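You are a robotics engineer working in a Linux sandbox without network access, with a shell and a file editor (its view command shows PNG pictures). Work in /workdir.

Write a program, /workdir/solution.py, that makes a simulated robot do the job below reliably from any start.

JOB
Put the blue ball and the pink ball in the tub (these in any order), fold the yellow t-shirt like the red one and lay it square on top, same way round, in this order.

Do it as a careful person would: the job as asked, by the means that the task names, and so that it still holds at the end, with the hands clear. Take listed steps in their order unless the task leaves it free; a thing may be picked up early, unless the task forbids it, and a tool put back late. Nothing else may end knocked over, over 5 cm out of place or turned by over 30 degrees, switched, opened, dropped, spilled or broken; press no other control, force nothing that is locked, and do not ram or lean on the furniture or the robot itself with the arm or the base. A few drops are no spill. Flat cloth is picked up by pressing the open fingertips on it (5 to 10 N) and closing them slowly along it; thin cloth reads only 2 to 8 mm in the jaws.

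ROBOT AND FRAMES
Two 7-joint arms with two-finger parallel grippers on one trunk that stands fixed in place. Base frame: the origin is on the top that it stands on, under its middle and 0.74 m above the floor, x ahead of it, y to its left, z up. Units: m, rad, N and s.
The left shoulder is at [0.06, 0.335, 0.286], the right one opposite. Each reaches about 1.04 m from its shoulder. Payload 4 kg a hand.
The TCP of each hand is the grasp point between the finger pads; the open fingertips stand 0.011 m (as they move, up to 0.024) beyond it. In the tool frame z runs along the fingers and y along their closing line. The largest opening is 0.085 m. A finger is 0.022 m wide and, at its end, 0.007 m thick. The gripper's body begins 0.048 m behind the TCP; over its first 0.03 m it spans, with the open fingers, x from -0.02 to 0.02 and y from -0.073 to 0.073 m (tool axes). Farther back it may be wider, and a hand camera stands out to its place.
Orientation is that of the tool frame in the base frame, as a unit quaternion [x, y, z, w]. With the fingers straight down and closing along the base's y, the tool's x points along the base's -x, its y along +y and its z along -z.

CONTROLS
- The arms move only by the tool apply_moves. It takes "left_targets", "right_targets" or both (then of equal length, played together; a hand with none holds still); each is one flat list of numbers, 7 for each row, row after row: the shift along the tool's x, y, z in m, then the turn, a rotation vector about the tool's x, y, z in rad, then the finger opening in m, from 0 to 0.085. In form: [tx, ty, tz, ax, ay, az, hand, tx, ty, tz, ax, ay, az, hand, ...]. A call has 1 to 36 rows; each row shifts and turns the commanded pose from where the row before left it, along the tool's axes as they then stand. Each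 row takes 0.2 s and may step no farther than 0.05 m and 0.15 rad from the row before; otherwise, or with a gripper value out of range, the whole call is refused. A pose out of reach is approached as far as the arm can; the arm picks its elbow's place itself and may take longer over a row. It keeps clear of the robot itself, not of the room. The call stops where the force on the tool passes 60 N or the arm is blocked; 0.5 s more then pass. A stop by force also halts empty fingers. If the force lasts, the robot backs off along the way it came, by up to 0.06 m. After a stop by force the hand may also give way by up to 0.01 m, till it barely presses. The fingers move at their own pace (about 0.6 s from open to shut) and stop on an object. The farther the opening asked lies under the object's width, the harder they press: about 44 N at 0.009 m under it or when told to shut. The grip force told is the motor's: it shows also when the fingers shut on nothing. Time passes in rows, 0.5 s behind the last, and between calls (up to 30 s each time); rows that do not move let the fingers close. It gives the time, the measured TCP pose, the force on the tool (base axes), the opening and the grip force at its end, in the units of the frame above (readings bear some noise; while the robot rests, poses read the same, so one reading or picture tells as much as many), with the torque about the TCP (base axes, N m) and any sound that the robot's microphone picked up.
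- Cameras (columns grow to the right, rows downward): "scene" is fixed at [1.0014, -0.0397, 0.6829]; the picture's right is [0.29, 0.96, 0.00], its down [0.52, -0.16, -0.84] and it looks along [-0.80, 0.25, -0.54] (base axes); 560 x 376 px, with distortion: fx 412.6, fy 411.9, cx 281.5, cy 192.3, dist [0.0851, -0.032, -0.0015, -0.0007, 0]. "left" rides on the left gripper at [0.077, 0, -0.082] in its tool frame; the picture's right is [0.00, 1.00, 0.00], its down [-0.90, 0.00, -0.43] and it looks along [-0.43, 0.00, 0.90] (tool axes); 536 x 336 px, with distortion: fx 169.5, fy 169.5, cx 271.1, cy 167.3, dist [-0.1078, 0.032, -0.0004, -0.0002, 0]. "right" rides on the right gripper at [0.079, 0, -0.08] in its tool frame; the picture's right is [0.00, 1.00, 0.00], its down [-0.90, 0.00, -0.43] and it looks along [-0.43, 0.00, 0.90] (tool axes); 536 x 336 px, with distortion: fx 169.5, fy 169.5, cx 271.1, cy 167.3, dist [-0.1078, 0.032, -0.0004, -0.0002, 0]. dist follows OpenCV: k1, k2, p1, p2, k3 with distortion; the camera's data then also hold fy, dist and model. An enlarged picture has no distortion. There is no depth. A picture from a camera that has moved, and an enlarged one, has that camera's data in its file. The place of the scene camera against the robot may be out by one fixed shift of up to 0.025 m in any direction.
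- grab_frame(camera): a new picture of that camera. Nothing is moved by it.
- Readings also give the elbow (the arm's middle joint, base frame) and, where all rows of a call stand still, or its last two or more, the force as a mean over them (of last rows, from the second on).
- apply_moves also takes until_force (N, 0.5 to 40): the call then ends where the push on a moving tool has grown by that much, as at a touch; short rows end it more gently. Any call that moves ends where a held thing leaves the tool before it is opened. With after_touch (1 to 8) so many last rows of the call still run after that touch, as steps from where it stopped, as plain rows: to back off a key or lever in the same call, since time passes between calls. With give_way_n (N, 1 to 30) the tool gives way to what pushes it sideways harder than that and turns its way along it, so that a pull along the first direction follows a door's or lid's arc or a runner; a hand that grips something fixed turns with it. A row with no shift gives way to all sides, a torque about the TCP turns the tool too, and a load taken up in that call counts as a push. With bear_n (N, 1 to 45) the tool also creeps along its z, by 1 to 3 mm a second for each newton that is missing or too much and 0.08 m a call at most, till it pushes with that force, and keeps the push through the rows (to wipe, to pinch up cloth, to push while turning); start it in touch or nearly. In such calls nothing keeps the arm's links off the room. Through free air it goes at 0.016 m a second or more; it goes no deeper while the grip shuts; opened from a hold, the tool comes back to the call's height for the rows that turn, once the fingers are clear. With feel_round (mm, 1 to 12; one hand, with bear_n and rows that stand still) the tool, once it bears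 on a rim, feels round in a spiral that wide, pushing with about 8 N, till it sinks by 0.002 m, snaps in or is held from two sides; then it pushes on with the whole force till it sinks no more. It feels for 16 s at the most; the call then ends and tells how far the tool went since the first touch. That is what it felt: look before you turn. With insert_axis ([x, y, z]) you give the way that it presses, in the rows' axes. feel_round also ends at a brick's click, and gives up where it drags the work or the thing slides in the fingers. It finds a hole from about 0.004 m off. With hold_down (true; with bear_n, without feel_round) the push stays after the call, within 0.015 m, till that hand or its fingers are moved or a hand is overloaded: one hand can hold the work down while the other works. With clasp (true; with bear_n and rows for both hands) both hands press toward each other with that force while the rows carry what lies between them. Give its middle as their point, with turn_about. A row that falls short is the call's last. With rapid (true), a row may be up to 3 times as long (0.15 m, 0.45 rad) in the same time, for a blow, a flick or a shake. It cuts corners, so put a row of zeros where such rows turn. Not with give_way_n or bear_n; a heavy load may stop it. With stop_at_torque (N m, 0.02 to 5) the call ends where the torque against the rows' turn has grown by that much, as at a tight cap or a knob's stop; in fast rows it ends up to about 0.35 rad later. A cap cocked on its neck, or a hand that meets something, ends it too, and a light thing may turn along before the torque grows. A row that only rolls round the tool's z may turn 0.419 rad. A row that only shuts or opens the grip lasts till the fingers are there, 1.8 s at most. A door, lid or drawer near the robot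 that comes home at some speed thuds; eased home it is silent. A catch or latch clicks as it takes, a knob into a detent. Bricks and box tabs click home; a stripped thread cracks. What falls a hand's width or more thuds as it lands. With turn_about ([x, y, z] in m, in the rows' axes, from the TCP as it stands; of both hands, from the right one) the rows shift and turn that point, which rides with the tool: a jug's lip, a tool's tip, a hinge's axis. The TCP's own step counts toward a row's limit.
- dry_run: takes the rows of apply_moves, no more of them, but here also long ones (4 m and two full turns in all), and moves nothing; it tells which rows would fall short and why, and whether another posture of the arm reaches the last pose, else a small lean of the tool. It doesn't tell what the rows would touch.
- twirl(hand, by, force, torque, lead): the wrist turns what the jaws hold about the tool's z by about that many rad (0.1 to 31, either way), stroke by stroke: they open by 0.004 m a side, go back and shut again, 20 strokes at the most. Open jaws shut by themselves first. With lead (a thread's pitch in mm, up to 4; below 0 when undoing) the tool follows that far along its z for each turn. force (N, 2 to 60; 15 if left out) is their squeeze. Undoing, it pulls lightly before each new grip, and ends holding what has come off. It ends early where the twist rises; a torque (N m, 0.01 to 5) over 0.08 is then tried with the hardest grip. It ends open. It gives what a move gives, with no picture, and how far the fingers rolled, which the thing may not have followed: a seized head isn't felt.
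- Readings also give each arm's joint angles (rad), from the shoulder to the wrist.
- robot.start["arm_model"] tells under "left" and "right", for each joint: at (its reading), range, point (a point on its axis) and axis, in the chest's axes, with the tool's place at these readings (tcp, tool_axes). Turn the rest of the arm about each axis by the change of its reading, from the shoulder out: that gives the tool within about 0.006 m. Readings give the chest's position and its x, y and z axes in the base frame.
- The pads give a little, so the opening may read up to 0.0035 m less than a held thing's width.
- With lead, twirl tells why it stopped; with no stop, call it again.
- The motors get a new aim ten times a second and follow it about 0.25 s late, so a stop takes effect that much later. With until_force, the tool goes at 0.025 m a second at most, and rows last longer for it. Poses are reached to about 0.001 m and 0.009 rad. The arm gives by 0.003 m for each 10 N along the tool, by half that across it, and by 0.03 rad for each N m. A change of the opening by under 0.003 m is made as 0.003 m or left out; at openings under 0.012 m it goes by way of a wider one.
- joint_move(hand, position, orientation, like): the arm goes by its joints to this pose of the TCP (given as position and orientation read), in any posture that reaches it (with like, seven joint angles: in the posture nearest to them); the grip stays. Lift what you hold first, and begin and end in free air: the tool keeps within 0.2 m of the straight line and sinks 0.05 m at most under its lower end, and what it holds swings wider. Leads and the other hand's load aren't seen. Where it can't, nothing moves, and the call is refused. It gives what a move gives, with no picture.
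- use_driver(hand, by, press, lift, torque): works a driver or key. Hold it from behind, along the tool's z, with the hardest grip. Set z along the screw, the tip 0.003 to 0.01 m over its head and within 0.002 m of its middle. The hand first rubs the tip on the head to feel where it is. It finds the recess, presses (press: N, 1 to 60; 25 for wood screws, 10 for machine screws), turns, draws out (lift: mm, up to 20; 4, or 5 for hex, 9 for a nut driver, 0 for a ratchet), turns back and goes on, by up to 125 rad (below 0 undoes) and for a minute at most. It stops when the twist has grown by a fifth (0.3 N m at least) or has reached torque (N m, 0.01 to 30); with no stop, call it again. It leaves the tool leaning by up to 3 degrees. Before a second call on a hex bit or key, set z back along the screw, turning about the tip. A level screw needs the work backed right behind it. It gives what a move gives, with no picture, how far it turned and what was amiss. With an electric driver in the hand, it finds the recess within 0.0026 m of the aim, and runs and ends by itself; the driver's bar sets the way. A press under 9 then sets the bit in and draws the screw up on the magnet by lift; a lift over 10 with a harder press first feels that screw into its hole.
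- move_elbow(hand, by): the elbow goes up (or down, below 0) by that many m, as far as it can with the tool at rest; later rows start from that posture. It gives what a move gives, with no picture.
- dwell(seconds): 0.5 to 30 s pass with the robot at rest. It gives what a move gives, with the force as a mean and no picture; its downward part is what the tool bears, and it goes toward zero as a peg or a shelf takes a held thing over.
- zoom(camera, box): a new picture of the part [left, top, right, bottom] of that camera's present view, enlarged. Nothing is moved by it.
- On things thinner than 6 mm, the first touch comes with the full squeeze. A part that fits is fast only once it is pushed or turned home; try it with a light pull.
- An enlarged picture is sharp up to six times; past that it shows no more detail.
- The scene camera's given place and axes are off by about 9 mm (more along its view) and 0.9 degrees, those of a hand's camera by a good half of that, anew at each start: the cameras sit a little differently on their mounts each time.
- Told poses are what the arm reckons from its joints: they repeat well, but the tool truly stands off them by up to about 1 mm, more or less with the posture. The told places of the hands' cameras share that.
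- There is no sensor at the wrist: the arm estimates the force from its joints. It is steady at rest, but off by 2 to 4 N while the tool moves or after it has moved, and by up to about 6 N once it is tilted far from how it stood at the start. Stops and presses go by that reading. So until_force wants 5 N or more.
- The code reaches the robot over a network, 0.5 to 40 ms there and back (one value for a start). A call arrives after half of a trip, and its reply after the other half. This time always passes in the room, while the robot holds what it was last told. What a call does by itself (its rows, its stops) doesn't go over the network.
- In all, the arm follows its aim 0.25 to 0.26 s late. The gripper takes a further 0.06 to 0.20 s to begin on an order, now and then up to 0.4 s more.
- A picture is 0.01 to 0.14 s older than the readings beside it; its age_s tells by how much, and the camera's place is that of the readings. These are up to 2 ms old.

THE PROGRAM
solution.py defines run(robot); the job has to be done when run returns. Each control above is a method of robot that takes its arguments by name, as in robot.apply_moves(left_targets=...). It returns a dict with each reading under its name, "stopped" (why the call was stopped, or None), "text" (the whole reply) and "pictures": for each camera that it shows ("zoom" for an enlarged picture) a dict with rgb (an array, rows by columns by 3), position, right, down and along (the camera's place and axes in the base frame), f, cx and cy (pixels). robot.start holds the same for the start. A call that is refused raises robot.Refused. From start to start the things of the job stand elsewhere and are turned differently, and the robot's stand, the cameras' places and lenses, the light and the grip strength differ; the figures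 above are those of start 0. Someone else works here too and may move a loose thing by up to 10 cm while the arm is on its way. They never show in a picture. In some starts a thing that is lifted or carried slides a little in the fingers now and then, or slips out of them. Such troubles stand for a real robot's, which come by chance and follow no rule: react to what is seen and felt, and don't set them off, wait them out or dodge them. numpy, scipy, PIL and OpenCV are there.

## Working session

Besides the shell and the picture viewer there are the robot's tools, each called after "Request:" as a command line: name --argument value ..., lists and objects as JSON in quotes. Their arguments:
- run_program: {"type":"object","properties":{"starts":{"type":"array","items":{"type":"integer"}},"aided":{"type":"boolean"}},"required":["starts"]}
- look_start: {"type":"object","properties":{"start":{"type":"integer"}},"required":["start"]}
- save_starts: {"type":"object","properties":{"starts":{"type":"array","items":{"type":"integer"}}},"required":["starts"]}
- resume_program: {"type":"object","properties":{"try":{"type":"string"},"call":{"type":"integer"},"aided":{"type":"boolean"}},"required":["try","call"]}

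Start 0 reads:
time: 0.0
left_position: [0.4077, 0.4654, 0.29]
left_orientation: [0.0, 1.0, 0.0, 0.0]
left_wrist_force: [0.0, 0.0, 0.0]
left_wrist_torque: [0.0, 0.0, 0.0]
left_grip_width: 0.0852
left_grip_force: 0.1
left_joint angles: [0.072, 0.187, 0.539, 1.73, -0.101, 1.251, -2.649]
left_elbow: [0.1421, 0.3299, 0.699]
right_position: [0.3754, 0.0234, 0.2646]
right_orientation: [0.0, 1.0, 0.0, 0.0]
right_wrist_force: [0.0, 0.0, 0.0]
right_wrist_torque: [0.0, 0.0, 0.0]
right_grip_width: 0.0852
right_grip_force: 0.1
right_joint angles: [0.833, 0.426, -0.012, 1.45, 0.005, 1.264, 2.299]
right_elbow: [0.181, -0.205, 0.6691]
chest position: [0.0, -0.0001, 0.286]
chest axes: [[1.0, 0.0, 0.0], [0.0, 1.0, 0.0], [0.0, 0.0, 1.0]]
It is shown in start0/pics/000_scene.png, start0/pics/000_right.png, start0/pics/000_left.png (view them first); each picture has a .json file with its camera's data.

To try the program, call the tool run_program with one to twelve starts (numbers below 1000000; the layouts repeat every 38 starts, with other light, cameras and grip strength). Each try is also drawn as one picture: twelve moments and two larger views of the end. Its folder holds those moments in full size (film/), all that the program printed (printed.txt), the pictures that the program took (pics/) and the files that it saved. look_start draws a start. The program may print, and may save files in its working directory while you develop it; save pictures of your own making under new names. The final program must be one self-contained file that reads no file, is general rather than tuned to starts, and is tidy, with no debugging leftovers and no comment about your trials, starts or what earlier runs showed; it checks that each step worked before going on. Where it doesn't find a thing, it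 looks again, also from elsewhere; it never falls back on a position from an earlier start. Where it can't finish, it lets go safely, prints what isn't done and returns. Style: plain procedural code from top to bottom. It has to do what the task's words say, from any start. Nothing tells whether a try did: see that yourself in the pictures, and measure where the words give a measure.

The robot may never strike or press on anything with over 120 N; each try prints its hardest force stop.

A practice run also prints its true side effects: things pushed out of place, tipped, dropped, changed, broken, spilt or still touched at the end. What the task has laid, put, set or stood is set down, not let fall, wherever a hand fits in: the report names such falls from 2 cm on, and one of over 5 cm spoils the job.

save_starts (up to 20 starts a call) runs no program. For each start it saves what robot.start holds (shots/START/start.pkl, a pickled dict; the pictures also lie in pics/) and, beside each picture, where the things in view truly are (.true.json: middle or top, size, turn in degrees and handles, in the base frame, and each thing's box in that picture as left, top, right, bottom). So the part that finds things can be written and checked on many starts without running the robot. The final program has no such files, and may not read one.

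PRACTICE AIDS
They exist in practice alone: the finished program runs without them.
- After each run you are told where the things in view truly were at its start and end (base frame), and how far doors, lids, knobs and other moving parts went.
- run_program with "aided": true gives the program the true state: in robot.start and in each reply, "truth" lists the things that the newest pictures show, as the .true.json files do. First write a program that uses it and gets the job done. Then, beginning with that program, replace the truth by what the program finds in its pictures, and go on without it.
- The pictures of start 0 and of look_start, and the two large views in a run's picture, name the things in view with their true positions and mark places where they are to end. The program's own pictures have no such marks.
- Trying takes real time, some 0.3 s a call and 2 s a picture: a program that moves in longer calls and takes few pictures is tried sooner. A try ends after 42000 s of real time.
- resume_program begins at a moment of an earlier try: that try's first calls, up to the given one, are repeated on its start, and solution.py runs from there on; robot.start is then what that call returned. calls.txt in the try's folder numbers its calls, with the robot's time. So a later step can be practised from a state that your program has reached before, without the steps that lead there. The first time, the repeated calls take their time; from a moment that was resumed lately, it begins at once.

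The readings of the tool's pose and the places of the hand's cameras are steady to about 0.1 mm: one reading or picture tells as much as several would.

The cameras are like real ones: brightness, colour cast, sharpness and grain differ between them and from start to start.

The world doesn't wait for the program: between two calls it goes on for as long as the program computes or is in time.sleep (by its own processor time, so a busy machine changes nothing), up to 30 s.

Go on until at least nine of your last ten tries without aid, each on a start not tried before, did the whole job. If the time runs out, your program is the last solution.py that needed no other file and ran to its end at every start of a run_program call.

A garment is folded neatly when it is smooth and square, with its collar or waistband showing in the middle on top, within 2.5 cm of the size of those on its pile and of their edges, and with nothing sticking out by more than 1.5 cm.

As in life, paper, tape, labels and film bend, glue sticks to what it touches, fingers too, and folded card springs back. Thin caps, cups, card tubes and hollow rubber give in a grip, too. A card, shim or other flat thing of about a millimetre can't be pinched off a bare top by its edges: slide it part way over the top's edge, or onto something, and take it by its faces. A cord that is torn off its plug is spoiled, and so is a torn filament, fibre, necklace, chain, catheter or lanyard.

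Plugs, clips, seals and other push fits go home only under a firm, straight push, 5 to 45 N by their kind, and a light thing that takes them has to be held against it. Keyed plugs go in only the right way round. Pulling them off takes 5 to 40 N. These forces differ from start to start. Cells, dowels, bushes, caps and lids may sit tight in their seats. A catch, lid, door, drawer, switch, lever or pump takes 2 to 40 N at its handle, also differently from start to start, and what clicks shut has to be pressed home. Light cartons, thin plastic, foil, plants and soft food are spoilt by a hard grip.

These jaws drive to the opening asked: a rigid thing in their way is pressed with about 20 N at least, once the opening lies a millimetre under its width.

```bash
cd /workdir; ls -laR . | head -50; cat start0/pics/*.json; nproc; free -g; python3 -c "import cv2, scipy, numpy; print(cv2.__version__, scipy.__version__, numpy.__version__)"
```

```text
.:
total 16
drwxr-xr-x  4 agent agent 4096 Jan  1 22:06 .
drwxr-xr-x 22 root  root  4096 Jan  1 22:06 ..
drwxr-xr-x  2 agent agent 4096 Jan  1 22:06 pics
drwxr-xr-x  3 agent agent 4096 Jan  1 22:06 start0

./pics:
total 8
drwxr-xr-x 2 agent agent 4096 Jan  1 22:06 .
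drwxr-xr-x 4 agent agent 4096 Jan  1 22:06 ..

./start0:
total 12
drwxr-xr-x 3 agent agent 4096 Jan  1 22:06 .
drwxr-xr-x 4 agent agent 4096 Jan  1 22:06 ..
drwxr-xr-x 2 agent agent 4096 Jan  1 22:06 pics

./start0/pics:
total 804
drwxr-xr-x 2 agent agent   4096 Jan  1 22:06 .
drwxr-xr-x 3 agent agent   4096 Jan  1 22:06 ..
-rw-r--r-- 1 agent agent    276 Jan  1  1970 000_left.json
-rw-r--r-- 1 agent agent 259717 Jan  1  1970 000_left.png
-rw-r--r-- 1 agent agent    276 Jan  1  1970 000_right.json
-rw-r--r-- 1 agent agent 251766 Jan  1  1970 000_right.png
-rw-r--r-- 1 agent agent    275 Jan  1  1970 000_scene.json
-rw-r--r-- 1 agent agent 282844 Jan  1  1970 000_scene.png
{"position": [0.3311, 0.4661, 0.3712], "right": [0.0014, 1.0, -0.0001], "down": [0.9022, -0.0012, 0.4312], "along": [0.4312, -0.0006, -0.9022], "f": 169.5, "cx": 271.1, "cy": 167.3, "fy": 169.5, "dist": [-0.1078, 0.032, -0.0004, -0.0002, 0], "model": "radial", "age_s": 0.051}{"position": [0.2959, 0.0242, 0.3452], "right": [0.0007, 1.0, -0.0004], "down": [0.9022, -0.0005, 0.4313], "along": [0.4313, -0.0006, -0.9022], "f": 169.5, "cx": 271.1, "cy": 167.3, "fy": 169.5, "dist": [-0.1078, 0.032, -0.0004, -0.0002, 0], "model": "radial", "age_s": 0.054}{"position": [1.0014, -0.0397, 0.6829], "right": [0.293, 0.9561, 0.0], "down": [0.521, -0.1597, -0.8385], "along": [-0.8017, 0.2457, -0.5449], "f": 412.6, "cx": 281.5, "cy": 192.3, "fy": 411.9, "dist": [0.0851, -0.032, -0.0015, -0.0007, 0], "model": "radial", "age_s": 0.031}2
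               total        used        free      shared  buff/cache   available
Mem:               3           0           3           0           0           3
Swap:              0           0           0
4.12.0 1.16.1 2.3.5
```

View /workdir/start0/pics/000_scene.png

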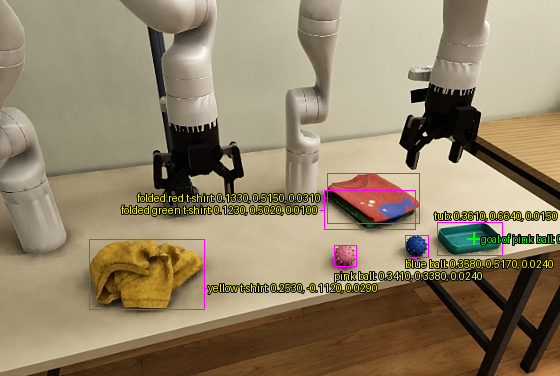

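View /workdir/start0/pics/000_right.png

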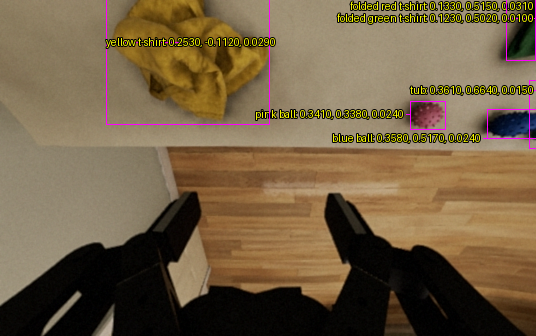

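View /workdir/start0/pics/000_left.png

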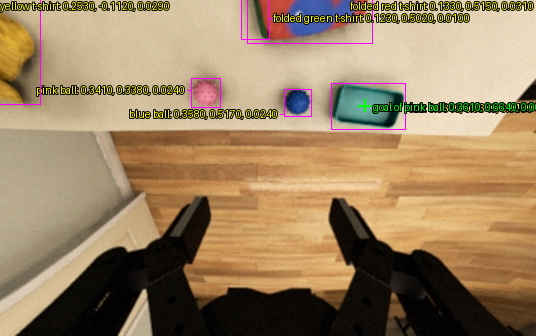

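Request:
save_starts --starts '[0,1,2,3,4,5,6,7,8,9,10,11,12,13,14,15,16,17,18,19]'

```text
shots/0: start.pkl, pics/000_scene.true.json, pics/000_right.true.json, pics/000_left.true.json
shots/1: start.pkl, pics/000_scene.true.json, pics/000_right.true.json, pics/000_left.true.json
shots/2: start.pkl, pics/000_scene.true.json, pics/000_right.true.json, pics/000_left.true.json
shots/3: start.pkl, pics/000_scene.true.json, pics/000_right.true.json, pics/000_left.true.json
shots/4: start.pkl, pics/000_scene.true.json, pics/000_right.true.json, pics/000_left.true.json
shots/5: start.pkl, pics/000_scene.true.json, pics/000_right.true.json, pics/000_left.true.json
shots/6: start.pkl, pics/000_scene.true.json, pics/000_right.true.json, pics/000_left.true.json
shots/7: start.pkl, pics/000_scene.true.json, pics/000_right.true.json, pics/000_left.true.json
shots/8: start.pkl, pics/000_scene.true.json, pics/000_right.true.json, pics/000_left.true.json
shots/9: start.pkl, pics/000_scene.true.json, pics/000_right.true.json, pics/000_left.true.json
shots/10: start.pkl, pics/000_scene.true.json, pics/000_right.true.json, pics/000_left.true.json
shots/11: start.pkl, pics/000_scene.true.json, pics/000_right.true.json, pics/000_left.true.json
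shots/12: start.pkl, pics/000_scene.true.json, pics/000_right.true.json, pics/000_left.true.json
shots/13: start.pkl, pics/000_scene.true.json, pics/000_right.true.json, pics/000_left.true.json
shots/14: start.pkl, pics/000_scene.true.json, pics/000_right.true.json, pics/000_left.true.json
shots/15: start.pkl, pics/000_scene.true.json, pics/000_right.true.json, pics/000_left.true.json
shots/16: start.pkl, pics/000_scene.true.json, pics/000_right.true.json, pics/000_left.true.json
shots/17: start.pkl, pics/000_scene.true.json, pics/000_right.true.json, pics/000_left.true.json
shots/18: start.pkl, pics/000_scene.true.json, pics/000_right.true.json, pics/000_left.true.json
shots/19: start.pkl, pics/000_scene.true.json, pics/000_right.true.json, pics/000_left.true.json
```

Request:
save_starts --starts '[20,21,22,23,24,25,26,27,28,29,30,31,32,33,34,35,36,37]'

```text
shots/20: start.pkl, pics/000_scene.true.json, pics/000_right.true.json, pics/000_left.true.json
shots/21: start.pkl, pics/000_scene.true.json, pics/000_right.true.json, pics/000_left.true.json
shots/22: start.pkl, pics/000_scene.true.json, pics/000_right.true.json, pics/000_left.true.json
shots/23: start.pkl, pics/000_scene.true.json, pics/000_right.true.json, pics/000_left.true.json
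shots/24: start.pkl, pics/000_scene.true.json, pics/000_right.true.json, pics/000_left.true.json
shots/25: start.pkl, pics/000_scene.true.json, pics/000_right.true.json, pics/000_left.true.json
shots/26: start.pkl, pics/000_scene.true.json, pics/000_right.true.json, pics/000_left.true.json
shots/27: start.pkl, pics/000_scene.true.json, pics/000_right.true.json, pics/000_left.true.json
shots/28: start.pkl, pics/000_scene.true.json, pics/000_right.true.json, pics/000_left.true.json
shots/29: start.pkl, pics/000_scene.true.json, pics/000_right.true.json, pics/000_left.true.json
shots/30: start.pkl, pics/000_scene.true.json, pics/000_right.true.json, pics/000_left.true.json
shots/31: start.pkl, pics/000_scene.true.json, pics/000_right.true.json, pics/000_left.true.json
shots/32: start.pkl, pics/000_scene.true.json, pics/000_right.true.json, pics/000_left.true.json
shots/33: start.pkl, pics/000_scene.true.json, pics/000_right.true.json, pics/000_left.true.json
shots/34: start.pkl, pics/000_scene.true.json, pics/000_right.true.json, pics/000_left.true.json
shots/35: start.pkl, pics/000_scene.true.json, pics/000_right.true.json, pics/000_left.true.json
shots/36: start.pkl, pics/000_scene.true.json, pics/000_right.true.json, pics/000_left.true.json
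shots/37: start.pkl, pics/000_scene.true.json, pics/000_right.true.json, pics/000_left.true.json
```

```bash
cd /workdir; ls shots/0 shots/0/pics; cat shots/0/pics/000_scene.true.json; python3 -c "
import pickle
d=pickle.load(open('shots/0/start.pkl','rb'))
for k,v in d.items():
    if k=='pictures':
        for c,p in v.items(): print(c,{a:(b.shape if hasattr(b,'shape') else b) for a,b in p.items()})
    else: print(k,v)
"
```

```text
shots/0:
pics
start.pkl

shots/0/pics:
000_left.json
000_left.png
000_left.true.json
000_right.json
000_right.png
000_right.true.json
000_scene.json
000_scene.png
000_scene.true.json
{"time_s": 0.0, "things": [{"name": "blue ball", "centre": [0.358, 0.517, 0.024], "size": [0.051, 0.051, 0.048], "yaw": 163.0, "tilt": 0, "foot_top_z": [0.0, 0.048], "box": [405, 235, 428, 257]}, {"name": "tub", "top": [0.361, 0.664, 0.004], "size": [0.129, 0.068], "yaw": 86.0}, {"name": "pink ball", "centre": [0.341, 0.338, 0.024], "size": [0.051, 0.051, 0.048], "yaw": 61.0, "tilt": 0, "foot_top_z": [0.0, 0.048], "box": [334, 245, 356, 266]}, {"name": "yellow t-shirt", "centre": [0.253, -0.112, 0.029], "corners": [[0.364, -0.07, 0.004], [0.238, 0.024, 0.002], [0.138, -0.104, 0.01], [0.242, -0.212, 0.031]], "top_z": 0.097, "own_corners": [[0.327, -0.099, 0.002], [0.299, -0.085, 0.001], [0.194, -0.132, 0.001], [0.349, -0.065, 0.002]], "lies_open": 0.23, "neck": [0.314, -0.146, 0.036], "box": [89, 239, 204, 309]}, {"name": "tub", "centre": [0.361, 0.664, 0.015], "size": [0.135, 0.074, 0.03], "yaw": 86.0, "tilt": 0, "foot_top_z": [0.0, 0.03], "box": [437, 222, 502, 255]}, {"name": "folded red t-shirt", "centre": [0.133, 0.515, 0.031], "size": [0.189, 0.229, 0.021], "yaw": 104.0, "tilt": 0, "foot_top_z": [0.021, 0.042], "box": [327, 173, 419, 223]}, {"name": "folded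 green t-shirt", "centre": [0.123, 0.502, 0.01], "size": [0.189, 0.229, 0.021], "yaw": 101.0, "tilt": 0, "foot_top_z": [-0.002, 0.022], "box": [324, 190, 415, 229]}]}stopped None
text time: 0.0
left_position: [0.4077, 0.4654, 0.29]
left_orientation: [0.0, 1.0, 0.0, 0.0]
left_wrist_force: [0.0, 0.0, 0.0]
left_wrist_torque: [0.0, 0.0, 0.0]
left_grip_width: 0.0852
left_grip_force: 0.1
left_joint angles: [0.072, 0.187, 0.539, 1.73, -0.101, 1.251, -2.649]
left_elbow: [0.1421, 0.3299, 0.699]
right_position: [0.3754, 0.0234, 0.2646]
right_orientation: [0.0, 1.0, 0.0, 0.0]
right_wrist_force: [0.0, 0.0, 0.0]
right_wrist_torque: [0.0, 0.0, 0.0]
right_grip_width: 0.0852
right_grip_force: 0.1
right_joint angles: [0.833, 0.426, -0.012, 1.45, 0.005, 1.264, 2.299]
right_elbow: [0.181, -0.205, 0.6691]
chest position: [0.0, -0.0001, 0.286]
chest axes: [[1.0, 0.0, 0.0], [0.0, 1.0, 0.0], [0.0, 0.0, 1.0]]
time 0.0
left_position [0.4077, 0.4654, 0.29]
left_orientation [0.0, 1.0, 0.0, 0.0]
left_wrist_force [0.0, 0.0, 0.0]
left_wrist_torque [0.0, 0.0, 0.0]
left_grip_width 0.0852
left_grip_force 0.1
left_joint angles [0.072, 0.187, 0.539, 1.73, -0.101, 1.251, -2.649]
left_elbow [0.1421, 0.3299, 0.699]
right_position [0.3754, 0.0234, 0.2646]
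right_orientation [0.0, 1.0, 0.0, 0.0]
right_wrist_force [0.0, 0.0, 0.0]
right_wrist_torque [0.0, 0.0, 0.0]
right_grip_width 0.0852
right_grip_force 0.1
right_joint angles [0.833, 0.426, -0.012, 1.45, 0.005, 1.264, 2.299]
right_elbow [0.181, -0.205, 0.6691]
chest position [0.0, -0.0001, 0.286]
chest axes [[1.0, 0.0, 0.0], [0.0, 1.0, 0.0], [0.0, 0.0, 1.0]]
scene {'position': (3,), 'right': (3,), 'down': (3,), 'along': (3,), 'f': 412.6, 'cx': 281.5, 'cy': 192.3, 'fy': 411.9, 'dist': (5,), 'model': 'radial', 'age_s': 0.031, 'rgb': (376, 560, 3)}
right {'position': (3,), 'right': (3,), 'down': (3,), 'along': (3,), 'f': 169.5, 'cx': 271.1, 'cy': 167.3, 'fy': 169.5, 'dist': (5,), 'model': 'radial', 'age_s': 0.054, 'rgb': (336, 536, 3)}
left {'position': (3,), 'right': (3,), 'down': (3,), 'along': (3,), 'f': 169.5, 'cx': 271.1, 'cy': 167.3, 'fy': 169.5, 'dist': (5,), 'model': 'radial', 'age_s': 0.051, 'rgb': (336, 536, 3)}
arm_model {'left': {'at': [0.07156, 0.1871, 0.53896, 1.73032, -0.10071, 1.25175, -2.64993], 'range': [[-3.05433, 3.05433], [-2.19911, 2.19911], [-3.05433, 3.05433], [0.03491, 2.53073], [-3.05433, 3.05433], [-2.04204, 2.04204], [-3.05433, 3.05433]], 'point': [[0.06, 0.33, -0.1283], [0.0604, 0.3354, 0.0], [0.0999, 0.3389, 0.2067], [0.1417, 0.3304, 0.4128], [0.319, 0.4182, 0.3469], [0.4078, 0.4655, 0.3136], [0.4078, 0.4653, 0.1462]], 'axis': [[0.0, 0.0, -1.0], [0.0714, 0.9974, 0.0], [0.1855, -0.0133, 0.9826], [-0.4418, 0.892, 0.0955], [0.8371, 0.4481, -0.3137], [-0.472, 0.8816, 0.0], [-0.0001, 0.0, -1.0]], 'slides': [False, False, False, False, False, False, False], 'tcp': [0.4078, 0.4653, 0.0041], 'tool_axes': [[-1.0, 0.0001, 0.0001], [0.0001, 1.0, 0.0], [-0.0001, 0.0, -1.0]]}, 'right': {'at': [0.83182, 0.42656, -0.01152, 1.45089, 0.00524, 1.26414, 2.29808], 'range':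 [[-3.05433, 3.05433], [-2.19911, 2.19911], [-3.05433, 3.05433], [0.03491, 2.53073], [-3.05433, 3.05433], [-2.04204, 2.04204], [-3.05433, 3.05433]], 'point': [[0.06, -0.33, -0.1283], [0.064, -0.3336, 0.0], [0.1273, -0.2736, 0.1916], [0.1812, -0.205, 0.3831], [0.3085, -0.0523, 0.3203], [0.3755, 0.0233, 0.2883], [0.3754, 0.0234, 0.1208]], 'axis': [[0.0, 0.0, 1.0], [-0.7391, 0.6735, 0.0], [-0.2787, -0.3058, -0.9104], [-0.7462, 0.6657, 0.0048], [-0.6336, -0.7124, 0.3017], [-0.7473, 0.6645, -0.0002], [-0.0002, 0.0001, 1.0]], 'slides': [False, False, False, False, False, False, False], 'tcp': [0.3754, 0.0234, -0.0212], 'tool_axes': [[-1.0, -0.0004, -0.0002], [-0.0004, 1.0, -0.0001], [0.0002, -0.0001, -1.0]]}}
```

```bash
cd /workdir; mkdir -p dev view; cat > dev/montage.py <<'E'
import sys, cv2, numpy as np
def montage(files, out, cols, scale=1.0, labels=None):
    ims=[cv2.imread(f) if isinstance(f,str) else f for f in files]
    h=max(i.shape[0] for i in ims); w=max(i.shape[1] for i in ims)
    rows=(len(ims)+cols-1)//cols
    M=np.zeros((rows*h,cols*w,3),np.uint8)
    for k,i in enumerate(ims):
        i=i.copy()
        if labels: cv2.putText(i,str(labels[k]),(4,16),0,0.55,(255,255,255),3); cv2.putText(i,str(labels[k]),(4,16),0,0.55,(0,0,200),1)
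        M[(k//cols)*h:(k//cols)*h+i.shape[0],(k%cols)*w:(k%cols)*w+i.shape[1]]=i
    if scale!=1: M=cv2.resize(M,None,fx=scale,fy=scale,interpolation=cv2.INTER_AREA if scale<1 else cv2.INTER_CUBIC)
    cv2.imwrite(out,M)
E
python3 -c "
import sys; sys.path.insert(0,'dev')
from montage import *
for j,(a,b) in enumerate([(0,12),(12,24),(24,38)]):
    montage([f'shots/{i}/pics/000_scene.png' for i in range(a,b)],f'view/m{j}.png',3 if j<2 else 4,1.0 if j<2 else 0.85,list(range(a,b)))
import json,pickle
for i in range(38):
    th={}
    for c in ['scene','left','right']:
        for t in json.load(open(f'shots/{i}/pics/000_{c}.true.json'))['things']:
            if 'centre' in t: th[t['name']]=t
    d=pickle.load(open(f'shots/{i}/start.pkl','rb'))
    print(i, d['pictures']['scene']['position'], d['left_position'], d['right_position'],d['arm_model']['left']['point'][0], d['chest position'])
    print('   ','; '.join(f\"{n} {t['centre']} {t.get('size','')} {t.get('yaw','')} {t.get('lies_open','')}\" for n,t in th.items()))
"
```

```text
0 [ 1.0014 -0.0397  0.6829] [0.4077, 0.4654, 0.29] [0.3754, 0.0234, 0.2646] [0.06, 0.33, -0.1283] [0.0, -0.0001, 0.286]
    blue ball [0.358, 0.517, 0.024] [0.051, 0.051, 0.048] 163.0 ; pink ball [0.341, 0.338, 0.024] [0.051, 0.051, 0.048] 61.0 ; yellow t-shirt [0.253, -0.112, 0.029]   0.23; tub [0.361, 0.664, 0.015] [0.135, 0.074, 0.03] 86.0 ; folded red t-shirt [0.133, 0.515, 0.031] [0.189, 0.229, 0.021] 104.0 ; folded green t-shirt [0.123, 0.502, 0.01] [0.189, 0.229, 0.021] 101.0 
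1 [ 0.698  -0.4474  0.6537] [0.4197, 0.6059, 0.2747] [0.3762, 0.0112, 0.2649] [0.06, 0.33, -0.1283] [0.0001, 0.0001, 0.2857]
    blue ball [0.381, 0.568, 0.024] [0.051, 0.051, 0.048] 170.0 ; pink ball [0.405, 0.388, 0.024] [0.051, 0.051, 0.048] -47.0 ; yellow t-shirt [0.231, -0.059, 0.029]   0.22; tub [0.317, 0.729, 0.015] [0.135, 0.074, 0.03] 67.0 ; folded red t-shirt [0.082, 0.63, 0.031] [0.189, 0.229, 0.021] 117.0 ; folded green t-shirt [0.075, 0.625, 0.01] [0.189, 0.229, 0.021] 115.0 
2 [1.731  0.1452 1.0182] [0.4229, 0.5368, 0.3091] [0.376, 0.0104, 0.2793] [0.06, 0.33, -0.1283] [-0.0001, 0.0001, 0.2858]
    blue ball [0.22, 0.53, 0.024] [0.051, 0.051, 0.048] -43.0 ; pink ball [0.259, 0.34, 0.024] [0.051, 0.051, 0.048] 57.0 ; yellow t-shirt [0.182, -0.089, 0.029]   0.23; tub [0.24, 0.667, 0.015] [0.135, 0.074, 0.03] 100.0 
3 [0.7075 0.9822 0.7103] [0.2087, 0.7818, 0.2959] [0.3727, 0.0523, 0.2924] [0.06, 0.33, -0.1283] [0.0001, 0.0001, 0.2858]
    blue ball [0.34, 0.367, 0.024] [0.051, 0.051, 0.048] -53.0 ; pink ball [0.276, 0.611, 0.024] [0.051, 0.051, 0.048] -19.0 ; yellow t-shirt [0.245, -0.002, 0.029]   0.22; folded red t-shirt [0.087, 0.664, 0.031] [0.189, 0.229, 0.021] 81.0 ; tub [0.353, 0.754, 0.015] [0.135, 0.074, 0.03] 86.0 ; folded green t-shirt [0.077, 0.668, 0.01] [0.189, 0.229, 0.021] 79.0 
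4 [1.0891 0.0838 0.6418] [0.4448, 0.6071, 0.26] [0.3734, 0.0423, 0.2392] [0.06, 0.33, -0.1283] [0.0, 0.0001, 0.2857]
    blue ball [0.387, 0.309, 0.024] [0.051, 0.051, 0.048] 157.0 ; pink ball [0.318, 0.453, 0.024] [0.051, 0.051, 0.048] 32.0 ; yellow t-shirt [0.199, -0.041, 0.029]   0.23; tub [0.373, 0.715, 0.015] [0.135, 0.074, 0.03] 96.0 ; folded red t-shirt [0.133, 0.681, 0.031] [0.189, 0.229, 0.021] 82.0 ; folded green t-shirt [0.123, 0.685, 0.01] [0.189, 0.229, 0.021] 79.0 
5 [ 0.8329 -0.1228  0.837 ] [0.351, 0.4724, 0.3638] [0.3751, 0.021, 0.3579] [0.06, 0.33, -0.1283] [-0.0001, -0.0, 0.2858]
    blue ball [0.294, 0.568, 0.024] [0.051, 0.051, 0.048] 117.0 ; pink ball [0.313, 0.384, 0.024] [0.051, 0.051, 0.048] 33.0 ; yellow t-shirt [0.151, -0.091, 0.029]   0.23; folded red t-shirt [0.106, 0.551, 0.031] [0.189, 0.229, 0.021] 99.0 ; folded green t-shirt [0.094, 0.54, 0.01] [0.189, 0.229, 0.021] 96.0 
6 [-0.0063  1.0289  0.6298] [0.4271, 0.4721, 0.3035] [0.3762, 0.0073, 0.3126] [0.06, 0.33, -0.1283] [-0.0002, 0.0, 0.2858]
    blue ball [0.408, 0.443, 0.024] [0.051, 0.051, 0.048] 17.0 ; pink ball [0.287, 0.31, 0.024] [0.051, 0.051, 0.048] -44.0 ; yellow t-shirt [0.257, -0.053, 0.029]   0.22; tub [0.418, 0.65, 0.015] [0.135, 0.074, 0.03] -97.0 ; folded red t-shirt [0.226, 0.658, 0.031] [0.189, 0.229, 0.021] 88.0 ; folded green t-shirt [0.216, 0.656, 0.01] [0.189, 0.229, 0.021] 86.0 
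7 [ 1.1123 -0.3295  0.9955] [0.4425, 0.5104, 0.2924] [0.3706, 0.0644, 0.239] [0.06, 0.33, -0.1283] [-0.0001, 0.0002, 0.2858]
    blue ball [0.229, 0.247, 0.024] [0.051, 0.051, 0.048] -165.0 ; pink ball [0.25, 0.338, 0.024] [0.051, 0.051, 0.048] -127.0 ; yellow t-shirt [0.189, -0.156, 0.029]   0.23; tub [0.286, 0.567, 0.015] [0.135, 0.074, 0.03] 95.0 
8 [ 0.6982 -0.1811  0.9217] [0.362, 0.5158, 0.3636] [0.3763, 0.0101, 0.303] [0.06, 0.33, -0.1283] [-0.0, 0.0002, 0.2859]
    blue ball [0.395, 0.614, 0.024] [0.051, 0.051, 0.048] 82.0 ; pink ball [0.411, 0.338, 0.024] [0.051, 0.051, 0.048] -4.0 ; yellow t-shirt [0.295, -0.08, 0.029]   0.22; folded red t-shirt [0.196, 0.532, 0.031] [0.189, 0.229, 0.021] 83.0 ; folded green t-shirt [0.186, 0.536, 0.01] [0.189, 0.229, 0.021] 80.0 ; tub [0.332, 0.747, 0.015] [0.135, 0.074, 0.03] 85.0 
9 [1.083  0.0436 0.6475] [0.3808, 0.4982, 0.3682] [0.3736, 0.0437, 0.3558] [0.06, 0.33, -0.1283] [0.0001, -0.0001, 0.2857]
    blue ball [0.282, 0.327, 0.024] [0.051, 0.051, 0.048] 168.0 ; pink ball [0.439, 0.412, 0.024] [0.051, 0.051, 0.048] 171.0 ; yellow t-shirt [0.208, -0.072, 0.029]   0.22; tub [0.356, 0.698, 0.015] [0.135, 0.074, 0.03] 58.0 ; folded red t-shirt [0.127, 0.591, 0.031] [0.189, 0.229, 0.021] 119.0 ; folded green t-shirt [0.12, 0.587, 0.01] [0.189, 0.229, 0.021] 116.0 
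10 [0.8717 0.1287 0.9279] [0.4395, 0.484, 0.3392] [0.3715, 0.0598, 0.2859] [0.06, 0.33, -0.1283] [0.0, -0.0, 0.2858]
    blue ball [0.249, 0.528, 0.024] [0.051, 0.051, 0.048] 107.0 ; pink ball [0.253, 0.26, 0.024] [0.051, 0.051, 0.048] -145.0 ; yellow t-shirt [0.119, -0.13, 0.029]   0.23; tub [0.23, 0.675, 0.015] [0.135, 0.074, 0.03] 95.0 
11 [1.1362 0.1801 1.1782] [0.408, 0.632, 0.3026] [0.3751, 0.0304, 0.3515] [0.06, 0.33, -0.1283] [-0.0001, -0.0, 0.286]
    blue ball [0.404, 0.588, 0.024] [0.051, 0.051, 0.048] 148.0 ; pink ball [0.256, 0.378, 0.024] [0.051, 0.051, 0.048] -97.0 ; yellow t-shirt [0.206, 0.005, 0.029]   0.23; tub [0.346, 0.729, 0.015] [0.135, 0.074, 0.03] 76.0 ; folded red t-shirt [0.12, 0.671, 0.031] [0.189, 0.229, 0.021] 81.0 ; folded green t-shirt [0.11, 0.674, 0.01] [0.189, 0.229, 0.021] 78.0 
12 [0.7057 0.8424 0.8538] [0.382, 0.5664, 0.3417] [0.4528, 0.0801, 0.3175] [0.06, 0.33, -0.1283] [0.0, -0.0001, 0.2858]
    blue ball [0.373, 0.54, 0.024] [0.051, 0.051, 0.048] -11.0 ; pink ball [0.353, 0.329, 0.024] [0.051, 0.051, 0.048] 6.0 ; yellow t-shirt [0.224, -0.027, 0.029]   0.23; tub [0.343, 0.723, 0.015] [0.135, 0.074, 0.03] 81.0 ; folded red t-shirt [0.094, 0.6, 0.031] [0.189, 0.229, 0.021] 109.0 ; folded green t-shirt [0.085, 0.59, 0.01] [0.189, 0.229, 0.021] 107.0 
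13 [ 0.819  -0.2862  0.7159] [0.4133, 0.6288, 0.2731] [0.3754, 0.0268, 0.3002] [0.06, 0.33, -0.1283] [-0.0001, 0.0001, 0.2857]
    blue ball [0.418, 0.559, 0.024] [0.051, 0.051, 0.048] 89.0 ; pink ball [0.398, 0.388, 0.024] [0.051, 0.051, 0.048] 56.0 ; yellow t-shirt [0.296, -0.073, 0.029]   0.23; tub [0.397, 0.686, 0.015] [0.135, 0.074, 0.03] 92.0 ; folded red t-shirt [0.177, 0.603, 0.031] [0.189, 0.229, 0.021] 93.0 ; folded green t-shirt [0.166, 0.598, 0.01] [0.189, 0.229, 0.021] 90.0 
14 [ 0.7015 -0.3956  0.6992] [0.4134, 0.6211, 0.3237] [0.3733, 0.0475, 0.3516] [0.06, 0.33, -0.1283] [0.0001, 0.0001, 0.2859]
    blue ball [0.334, 0.379, 0.024] [0.051, 0.051, 0.048] 15.0 ; pink ball [0.317, 0.491, 0.024] [0.051, 0.051, 0.048] 77.0 ; yellow t-shirt [0.305, -0.08, 0.029]   0.23; tub [0.317, 0.704, 0.015] [0.135, 0.074, 0.03] 126.0 ; folded red t-shirt [0.086, 0.592, 0.031] [0.189, 0.229, 0.021] 106.0 
15 [0.8701 0.2897 0.9206] [0.446, 0.5705, 0.2988] [0.3709, 0.0632, 0.271] [0.06, 0.33, -0.1283] [0.0001, -0.0, 0.2856]
    blue ball [0.369, 0.483, 0.024] [0.051, 0.051, 0.048] -143.0 ; pink ball [0.28, 0.391, 0.024] [0.051, 0.051, 0.048] -92.0 ; yellow t-shirt [0.228, -0.164, 0.029]   0.23; tub [0.348, 0.61, 0.015] [0.135, 0.074, 0.03] 92.0 ; folded red t-shirt [0.143, 0.567, 0.031] [0.189, 0.229, 0.021] 107.0 ; folded green t-shirt [0.134, 0.556, 0.01] [0.189, 0.229, 0.021] 104.0 
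16 [1.0392 0.1829 1.2193] [0.4379, 0.463, 0.3306] [0.374, 0.0447, 0.3317] [0.06, 0.33, -0.1283] [-0.0002, -0.0001, 0.2857]
    blue ball [0.28, 0.292, 0.024] [0.051, 0.051, 0.048] -165.0 ; pink ball [0.371, 0.431, 0.024] [0.051, 0.051, 0.048] -128.0 ; yellow t-shirt [0.206, -0.125, 0.029]   0.23; tub [0.337, 0.588, 0.015] [0.135, 0.074, 0.03] 108.0 ; folded red t-shirt [0.123, 0.549, 0.031] [0.189, 0.229, 0.021] 109.0 
17 [ 0.6986 -0.3365  0.7978] [0.4635, 0.4998, 0.3445] [0.3761, 0.0141, 0.3662] [0.06, 0.33, -0.1283] [0.0001, 0.0, 0.2856]
    blue ball [0.384, 0.55, 0.024] [0.051, 0.051, 0.048] 69.0 ; pink ball [0.38, 0.301, 0.024] [0.051, 0.051, 0.048] -173.0 ; yellow t-shirt [0.289, -0.041, 0.029]   0.23; tub [0.326, 0.725, 0.015] [0.135, 0.074, 0.03] 90.0 
18 [ 0.9822 -0.085   0.6801] [0.4056, 0.4537, 0.3601] [0.3754, 0.0243, 0.2983] [0.06, 0.33, -0.1283] [0.0, -0.0001, 0.2858]
    blue ball [0.335, 0.287, 0.024] [0.051, 0.051, 0.048] 129.0 ; pink ball [0.405, 0.439, 0.024] [0.051, 0.051, 0.048] 1.0 ; yellow t-shirt [0.3, -0.023, 0.029]   0.23; folded red t-shirt [0.155, 0.568, 0.031] [0.189, 0.229, 0.021] 96.0 ; tub [0.38, 0.706, 0.015] [0.135, 0.074, 0.03] 94.0 ; folded green t-shirt [0.143, 0.559, 0.01] [0.189, 0.229, 0.021] 94.0 
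19 [-0.4378 -0.5419  0.8442] [0.4567, -0.0535, 0.3692] [0.2089, -0.7814, 0.2654] [0.06, 0.33, -0.1283] [0.0002, 0.0001, 0.2857]
    blue ball [0.396, -0.626, 0.024] [0.051, 0.051, 0.048] -19.0 ; pink ball [0.356, -0.455, 0.024] [0.051, 0.051, 0.048] -41.0 ; yellow t-shirt [0.097, -0.163, 0.029]   0.22; tub [0.54, -0.77, 0.015] [0.135, 0.074, 0.03] -20.0 
20 [0.8136 0.0136 0.9462] [0.4525, 0.5391, 0.3222] [0.3751, 0.0203, 0.2631] [0.06, 0.33, -0.1283] [0.0001, 0.0001, 0.2858]
    blue ball [0.34, 0.251, 0.024] [0.051, 0.051, 0.048] 116.0 ; pink ball [0.32, 0.365, 0.024] [0.051, 0.051, 0.048] -49.0 ; yellow t-shirt [0.286, -0.15, 0.029]   0.23; tub [0.325, 0.623, 0.015] [0.135, 0.074, 0.03] 96.0 
21 [1.0334 0.3193 0.7417] [0.432, 0.5366, 0.3156] [0.3752, 0.028, 0.2596] [0.06, 0.33, -0.1283] [-0.0001, -0.0, 0.2859]
    blue ball [0.291, 0.577, 0.024] [0.051, 0.051, 0.048] 58.0 ; pink ball [0.278, 0.335, 0.024] [0.051, 0.051, 0.048] -57.0 ; yellow t-shirt [0.205, -0.092, 0.029]   0.23; tub [0.284, 0.705, 0.015] [0.135, 0.074, 0.03] -119.0 
22 [ 0.9746 -0.168   0.6768] [0.4142, 0.4367, 0.2648] [0.3734, 0.0452, 0.2667] [0.06, 0.33, -0.1283] [0.0, -0.0002, 0.2858]
    blue ball [0.325, 0.277, 0.024] [0.051, 0.051, 0.048] 87.0 ; pink ball [0.282, 0.424, 0.024] [0.051, 0.051, 0.048] 157.0 ; yellow t-shirt [0.253, -0.193, 0.029]   0.23; tub [0.316, 0.609, 0.015] [0.135, 0.074, 0.03] 116.0 ; folded red t-shirt [0.085, 0.548, 0.031] [0.189, 0.229, 0.021] 117.0 ; folded green t-shirt [0.078, 0.543, 0.01] [0.189, 0.229, 0.021] 114.0 
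23 [0.8889 0.2127 0.8523] [0.4584, 0.4835, 0.3149] [0.3757, 0.0147, 0.3093] [0.06, 0.33, -0.1283] [-0.0001, 0.0001, 0.2857]
    blue ball [0.336, 0.443, 0.024] [0.051, 0.051, 0.048] -92.0 ; pink ball [0.314, 0.245, 0.024] [0.051, 0.051, 0.048] 93.0 ; yellow t-shirt [0.223, -0.103, 0.029]   0.22; tub [0.335, 0.566, 0.015] [0.135, 0.074, 0.03] 72.0 
24 [0.9341 0.9859 1.0798] [0.1693, 0.6627, 0.3213] [0.3745, 0.0372, 0.2844] [0.06, 0.33, -0.1283] [0.0002, 0.0001, 0.2857]
    blue ball [0.311, 0.491, 0.024] [0.051, 0.051, 0.048] 176.0 ; pink ball [0.324, 0.64, 0.024] [0.051, 0.051, 0.048] -91.0 ; yellow t-shirt [0.21, 0.036, 0.029]   0.23; folded red t-shirt [0.105, 0.691, 0.031] [0.189, 0.229, 0.021] 87.0 ; folded green t-shirt [0.095, 0.691, 0.01] [0.189, 0.229, 0.021] 84.0 ; tub [0.336, 0.77, 0.015] [0.135, 0.074, 0.03] 93.0 
25 [0.9257 0.1037 0.8369] [0.4245, 0.6215, 0.2753] [0.4506, 0.09, 0.2931] [0.06, 0.33, -0.1283] [-0.0002, -0.0, 0.2857]
    blue ball [0.311, 0.327, 0.024] [0.051, 0.051, 0.048] 6.0 ; pink ball [0.336, 0.225, 0.024] [0.051, 0.051, 0.048] -5.0 ; yellow t-shirt [0.276, -0.096, 0.029]   0.22; tub [0.38, 0.583, 0.015] [0.135, 0.074, 0.03] 82.0 ; folded red t-shirt [0.127, 0.548, 0.031] [0.189, 0.229, 0.021] 101.0 ; folded green t-shirt [0.116, 0.536, 0.01] [0.189, 0.229, 0.021] 99.0 
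26 [ 0.9063 -0.1955  0.7234] [0.1705, 0.6621, 0.3507] [0.3752, 0.0273, 0.3689] [0.06, 0.33, -0.1283] [-0.0, 0.0001, 0.2857]
    blue ball [0.277, 0.557, 0.024] [0.051, 0.051, 0.048] 82.0 ; pink ball [0.216, 0.289, 0.024] [0.051, 0.051, 0.048] -51.0 ; yellow t-shirt [0.274, -0.092, 0.029]   0.22; folded red t-shirt [0.05, 0.583, 0.031] [0.189, 0.229, 0.021] 68.0 ; folded green t-shirt [0.04, 0.579, 0.01] [0.189, 0.229, 0.021] 66.0 ; tub [0.322, 0.696, 0.015] [0.135, 0.074, 0.03] 98.0 
27 [0.6693 0.6514 0.9107] [0.4344, 0.6145, 0.3261] [0.374, 0.0393, 0.2665] [0.06, 0.33, -0.1283] [-0.0001, -0.0001, 0.2857]
    blue ball [0.332, 0.316, 0.024] [0.051, 0.051, 0.048] -11.0 ; pink ball [0.244, 0.365, 0.024] [0.051, 0.051, 0.048] -53.0 ; yellow t-shirt [0.29, -0.06, 0.029]   0.23; tub [0.359, 0.64, 0.015] [0.135, 0.074, 0.03] -84.0 ; folded red t-shirt [0.157, 0.592, 0.031] [0.189, 0.229, 0.021] 81.0 ; folded green t-shirt [0.147, 0.595, 0.01] [0.189, 0.229, 0.021] 79.0 
28 [0.9885 0.1173 1.2374] [0.3839, 0.4963, 0.3688] [0.3759, 0.011, 0.3511] [0.06, 0.33, -0.1283] [0.0, 0.0001, 0.2857]
    blue ball [0.283, 0.358, 0.024] [0.051, 0.051, 0.048] -95.0 ; pink ball [0.323, 0.287, 0.024] [0.051, 0.051, 0.048] -5.0 ; yellow t-shirt [0.214, -0.135, 0.029]   0.23; tub [0.372, 0.572, 0.015] [0.135, 0.074, 0.03] 118.0 ; folded red t-shirt [0.151, 0.557, 0.031] [0.189, 0.229, 0.021] 113.0 ; folded green t-shirt [0.143, 0.55, 0.01] [0.189, 0.229, 0.021] 110.0 
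29 [ 0.9135 -0.326   0.6308] [0.4684, 0.5888, 0.2702] [0.3767, 0.0089, 0.3147] [0.06, 0.33, -0.1283] [-0.0, -0.0001, 0.2857]
    blue ball [0.292, 0.27, 0.024] [0.051, 0.051, 0.048] -17.0 ; pink ball [0.275, 0.363, 0.024] [0.051, 0.051, 0.048] 39.0 ; yellow t-shirt [0.223, -0.101, 0.029]   0.22; tub [0.403, 0.54, 0.015] [0.135, 0.074, 0.03] 92.0 ; folded red t-shirt [0.165, 0.556, 0.031] [0.189, 0.229, 0.021] 73.0 ; folded green t-shirt [0.156, 0.554, 0.01] [0.189, 0.229, 0.021] 70.0 
30 [1.2593 0.4009 0.9132] [0.4089, 0.5485, 0.3089] [0.3752, 0.0279, 0.3295] [0.06, 0.33, -0.1283] [0.0001, -0.0, 0.286]
    blue ball [0.361, 0.316, 0.024] [0.051, 0.051, 0.048] 120.0 ; pink ball [0.356, 0.468, 0.024] [0.051, 0.051, 0.048] -103.0 ; yellow t-shirt [0.201, -0.112, 0.029]   0.22; tub [0.301, 0.6, 0.015] [0.135, 0.074, 0.03] 91.0 ; folded red t-shirt [0.111, 0.51, 0.031] [0.189, 0.229, 0.021] 80.0 ; folded green t-shirt [0.101, 0.512, 0.01] [0.189, 0.229, 0.021] 78.0 
31 [1.2899 0.2051 0.9641] [0.4468, 0.6343, 0.2988] [0.3758, 0.0216, 0.2782] [0.06, 0.33, -0.1283] [0.0001, 0.0001, 0.2856]
    blue ball [0.316, 0.255, 0.024] [0.051, 0.051, 0.048] 129.0 ; pink ball [0.343, 0.39, 0.024] [0.051, 0.051, 0.048] 37.0 ; yellow t-shirt [0.266, -0.171, 0.029]   0.22; tub [0.37, 0.592, 0.015] [0.135, 0.074, 0.03] 120.0 ; folded red t-shirt [0.143, 0.557, 0.031] [0.189, 0.229, 0.021] 82.0 ; folded green t-shirt [0.133, 0.56, 0.01] [0.189, 0.229, 0.021] 80.0 
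32 [1.1854 0.5653 0.9743] [0.4355, 0.6139, 0.2659] [0.4529, 0.0806, 0.313] [0.06, 0.33, -0.1283] [-0.0, -0.0, 0.2856]
    blue ball [0.34, 0.423, 0.024] [0.051, 0.051, 0.048] 72.0 ; pink ball [0.252, 0.327, 0.024] [0.051, 0.051, 0.048] 33.0 ; yellow t-shirt [0.245, -0.1, 0.029]   0.22; tub [0.373, 0.56, 0.015] [0.135, 0.074, 0.03] 77.0 ; folded red t-shirt [0.151, 0.563, 0.031] [0.189, 0.229, 0.021] 110.0 ; folded green t-shirt [0.143, 0.554, 0.01] [0.189, 0.229, 0.021] 108.0 
33 [ 0.7561 -0.0536  0.9488] [0.4566, 0.475, 0.3127] [0.3741, 0.0435, 0.3029] [0.06, 0.33, -0.1283] [0.0, 0.0001, 0.2858]
    blue ball [0.355, 0.563, 0.024] [0.051, 0.051, 0.048] 84.0 ; pink ball [0.375, 0.36, 0.024] [0.051, 0.051, 0.048] 108.0 ; yellow t-shirt [0.211, -0.06, 0.029]   0.22; tub [0.396, 0.702, 0.015] [0.135, 0.074, 0.03] 91.0 
34 [ 0.8032 -0.0787  0.9187] [0.3962, 0.4862, 0.357] [0.3758, 0.0215, 0.3007] [0.06, 0.33, -0.1283] [-0.0001, 0.0001, 0.2856]
    blue ball [0.32, 0.351, 0.024] [0.051, 0.051, 0.048] -142.0 ; pink ball [0.428, 0.543, 0.024] [0.051, 0.051, 0.048] 148.0 ; yellow t-shirt [0.258, -0.116, 0.029]   0.23; tub [0.351, 0.727, 0.015] [0.135, 0.074, 0.03] 65.0 ; folded red t-shirt [0.106, 0.572, 0.031] [0.189, 0.229, 0.021] 80.0 
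35 [0.8049 0.7875 0.8062] [0.408, 0.4486, 0.3215] [0.3761, 0.0071, 0.2682] [0.06, 0.33, -0.1283] [-0.0, -0.0, 0.2857]
    blue ball [0.406, 0.501, 0.024] [0.051, 0.051, 0.048] 104.0 ; pink ball [0.34, 0.299, 0.024] [0.051, 0.051, 0.048] -96.0 ; yellow t-shirt [0.299, -0.091, 0.029]   0.23; tub [0.364, 0.718, 0.015] [0.135, 0.074, 0.03] 110.0 ; folded red t-shirt [0.091, 0.538, 0.031] [0.189, 0.229, 0.021] 59.0 
36 [ 0.9379 -0.0457  0.7911] [0.4007, 0.5755, 0.3084] [0.3758, 0.0222, 0.2901] [0.06, 0.33, -0.1283] [0.0001, -0.0002, 0.2859]
    blue ball [0.353, 0.343, 0.024] [0.051, 0.051, 0.048] 165.0 ; pink ball [0.41, 0.447, 0.024] [0.051, 0.051, 0.048] -108.0 ; yellow t-shirt [0.278, -0.216, 0.029]   0.23; tub [0.406, 0.586, 0.015] [0.135, 0.074, 0.03] 84.0 ; folded red t-shirt [0.181, 0.587, 0.031] [0.189, 0.229, 0.021] 112.0 ; folded green t-shirt [0.173, 0.579, 0.01] [0.189, 0.229, 0.021] 109.0 
37 [0.8188 0.1124 0.8884] [0.4614, 0.4246, 0.3212] [0.3757, 0.0261, 0.3088] [0.06, 0.33, -0.1283] [-0.0002, -0.0002, 0.2857]
    blue ball [0.299, 0.131, 0.024] [0.051, 0.051, 0.048] 138.0 ; pink ball [0.295, 0.259, 0.024] [0.051, 0.051, 0.048] -48.0 ; yellow t-shirt [0.259, -0.233, 0.029]   0.22; tub [0.237, 0.48, 0.015] [0.135, 0.074, 0.03] 96.0 
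```

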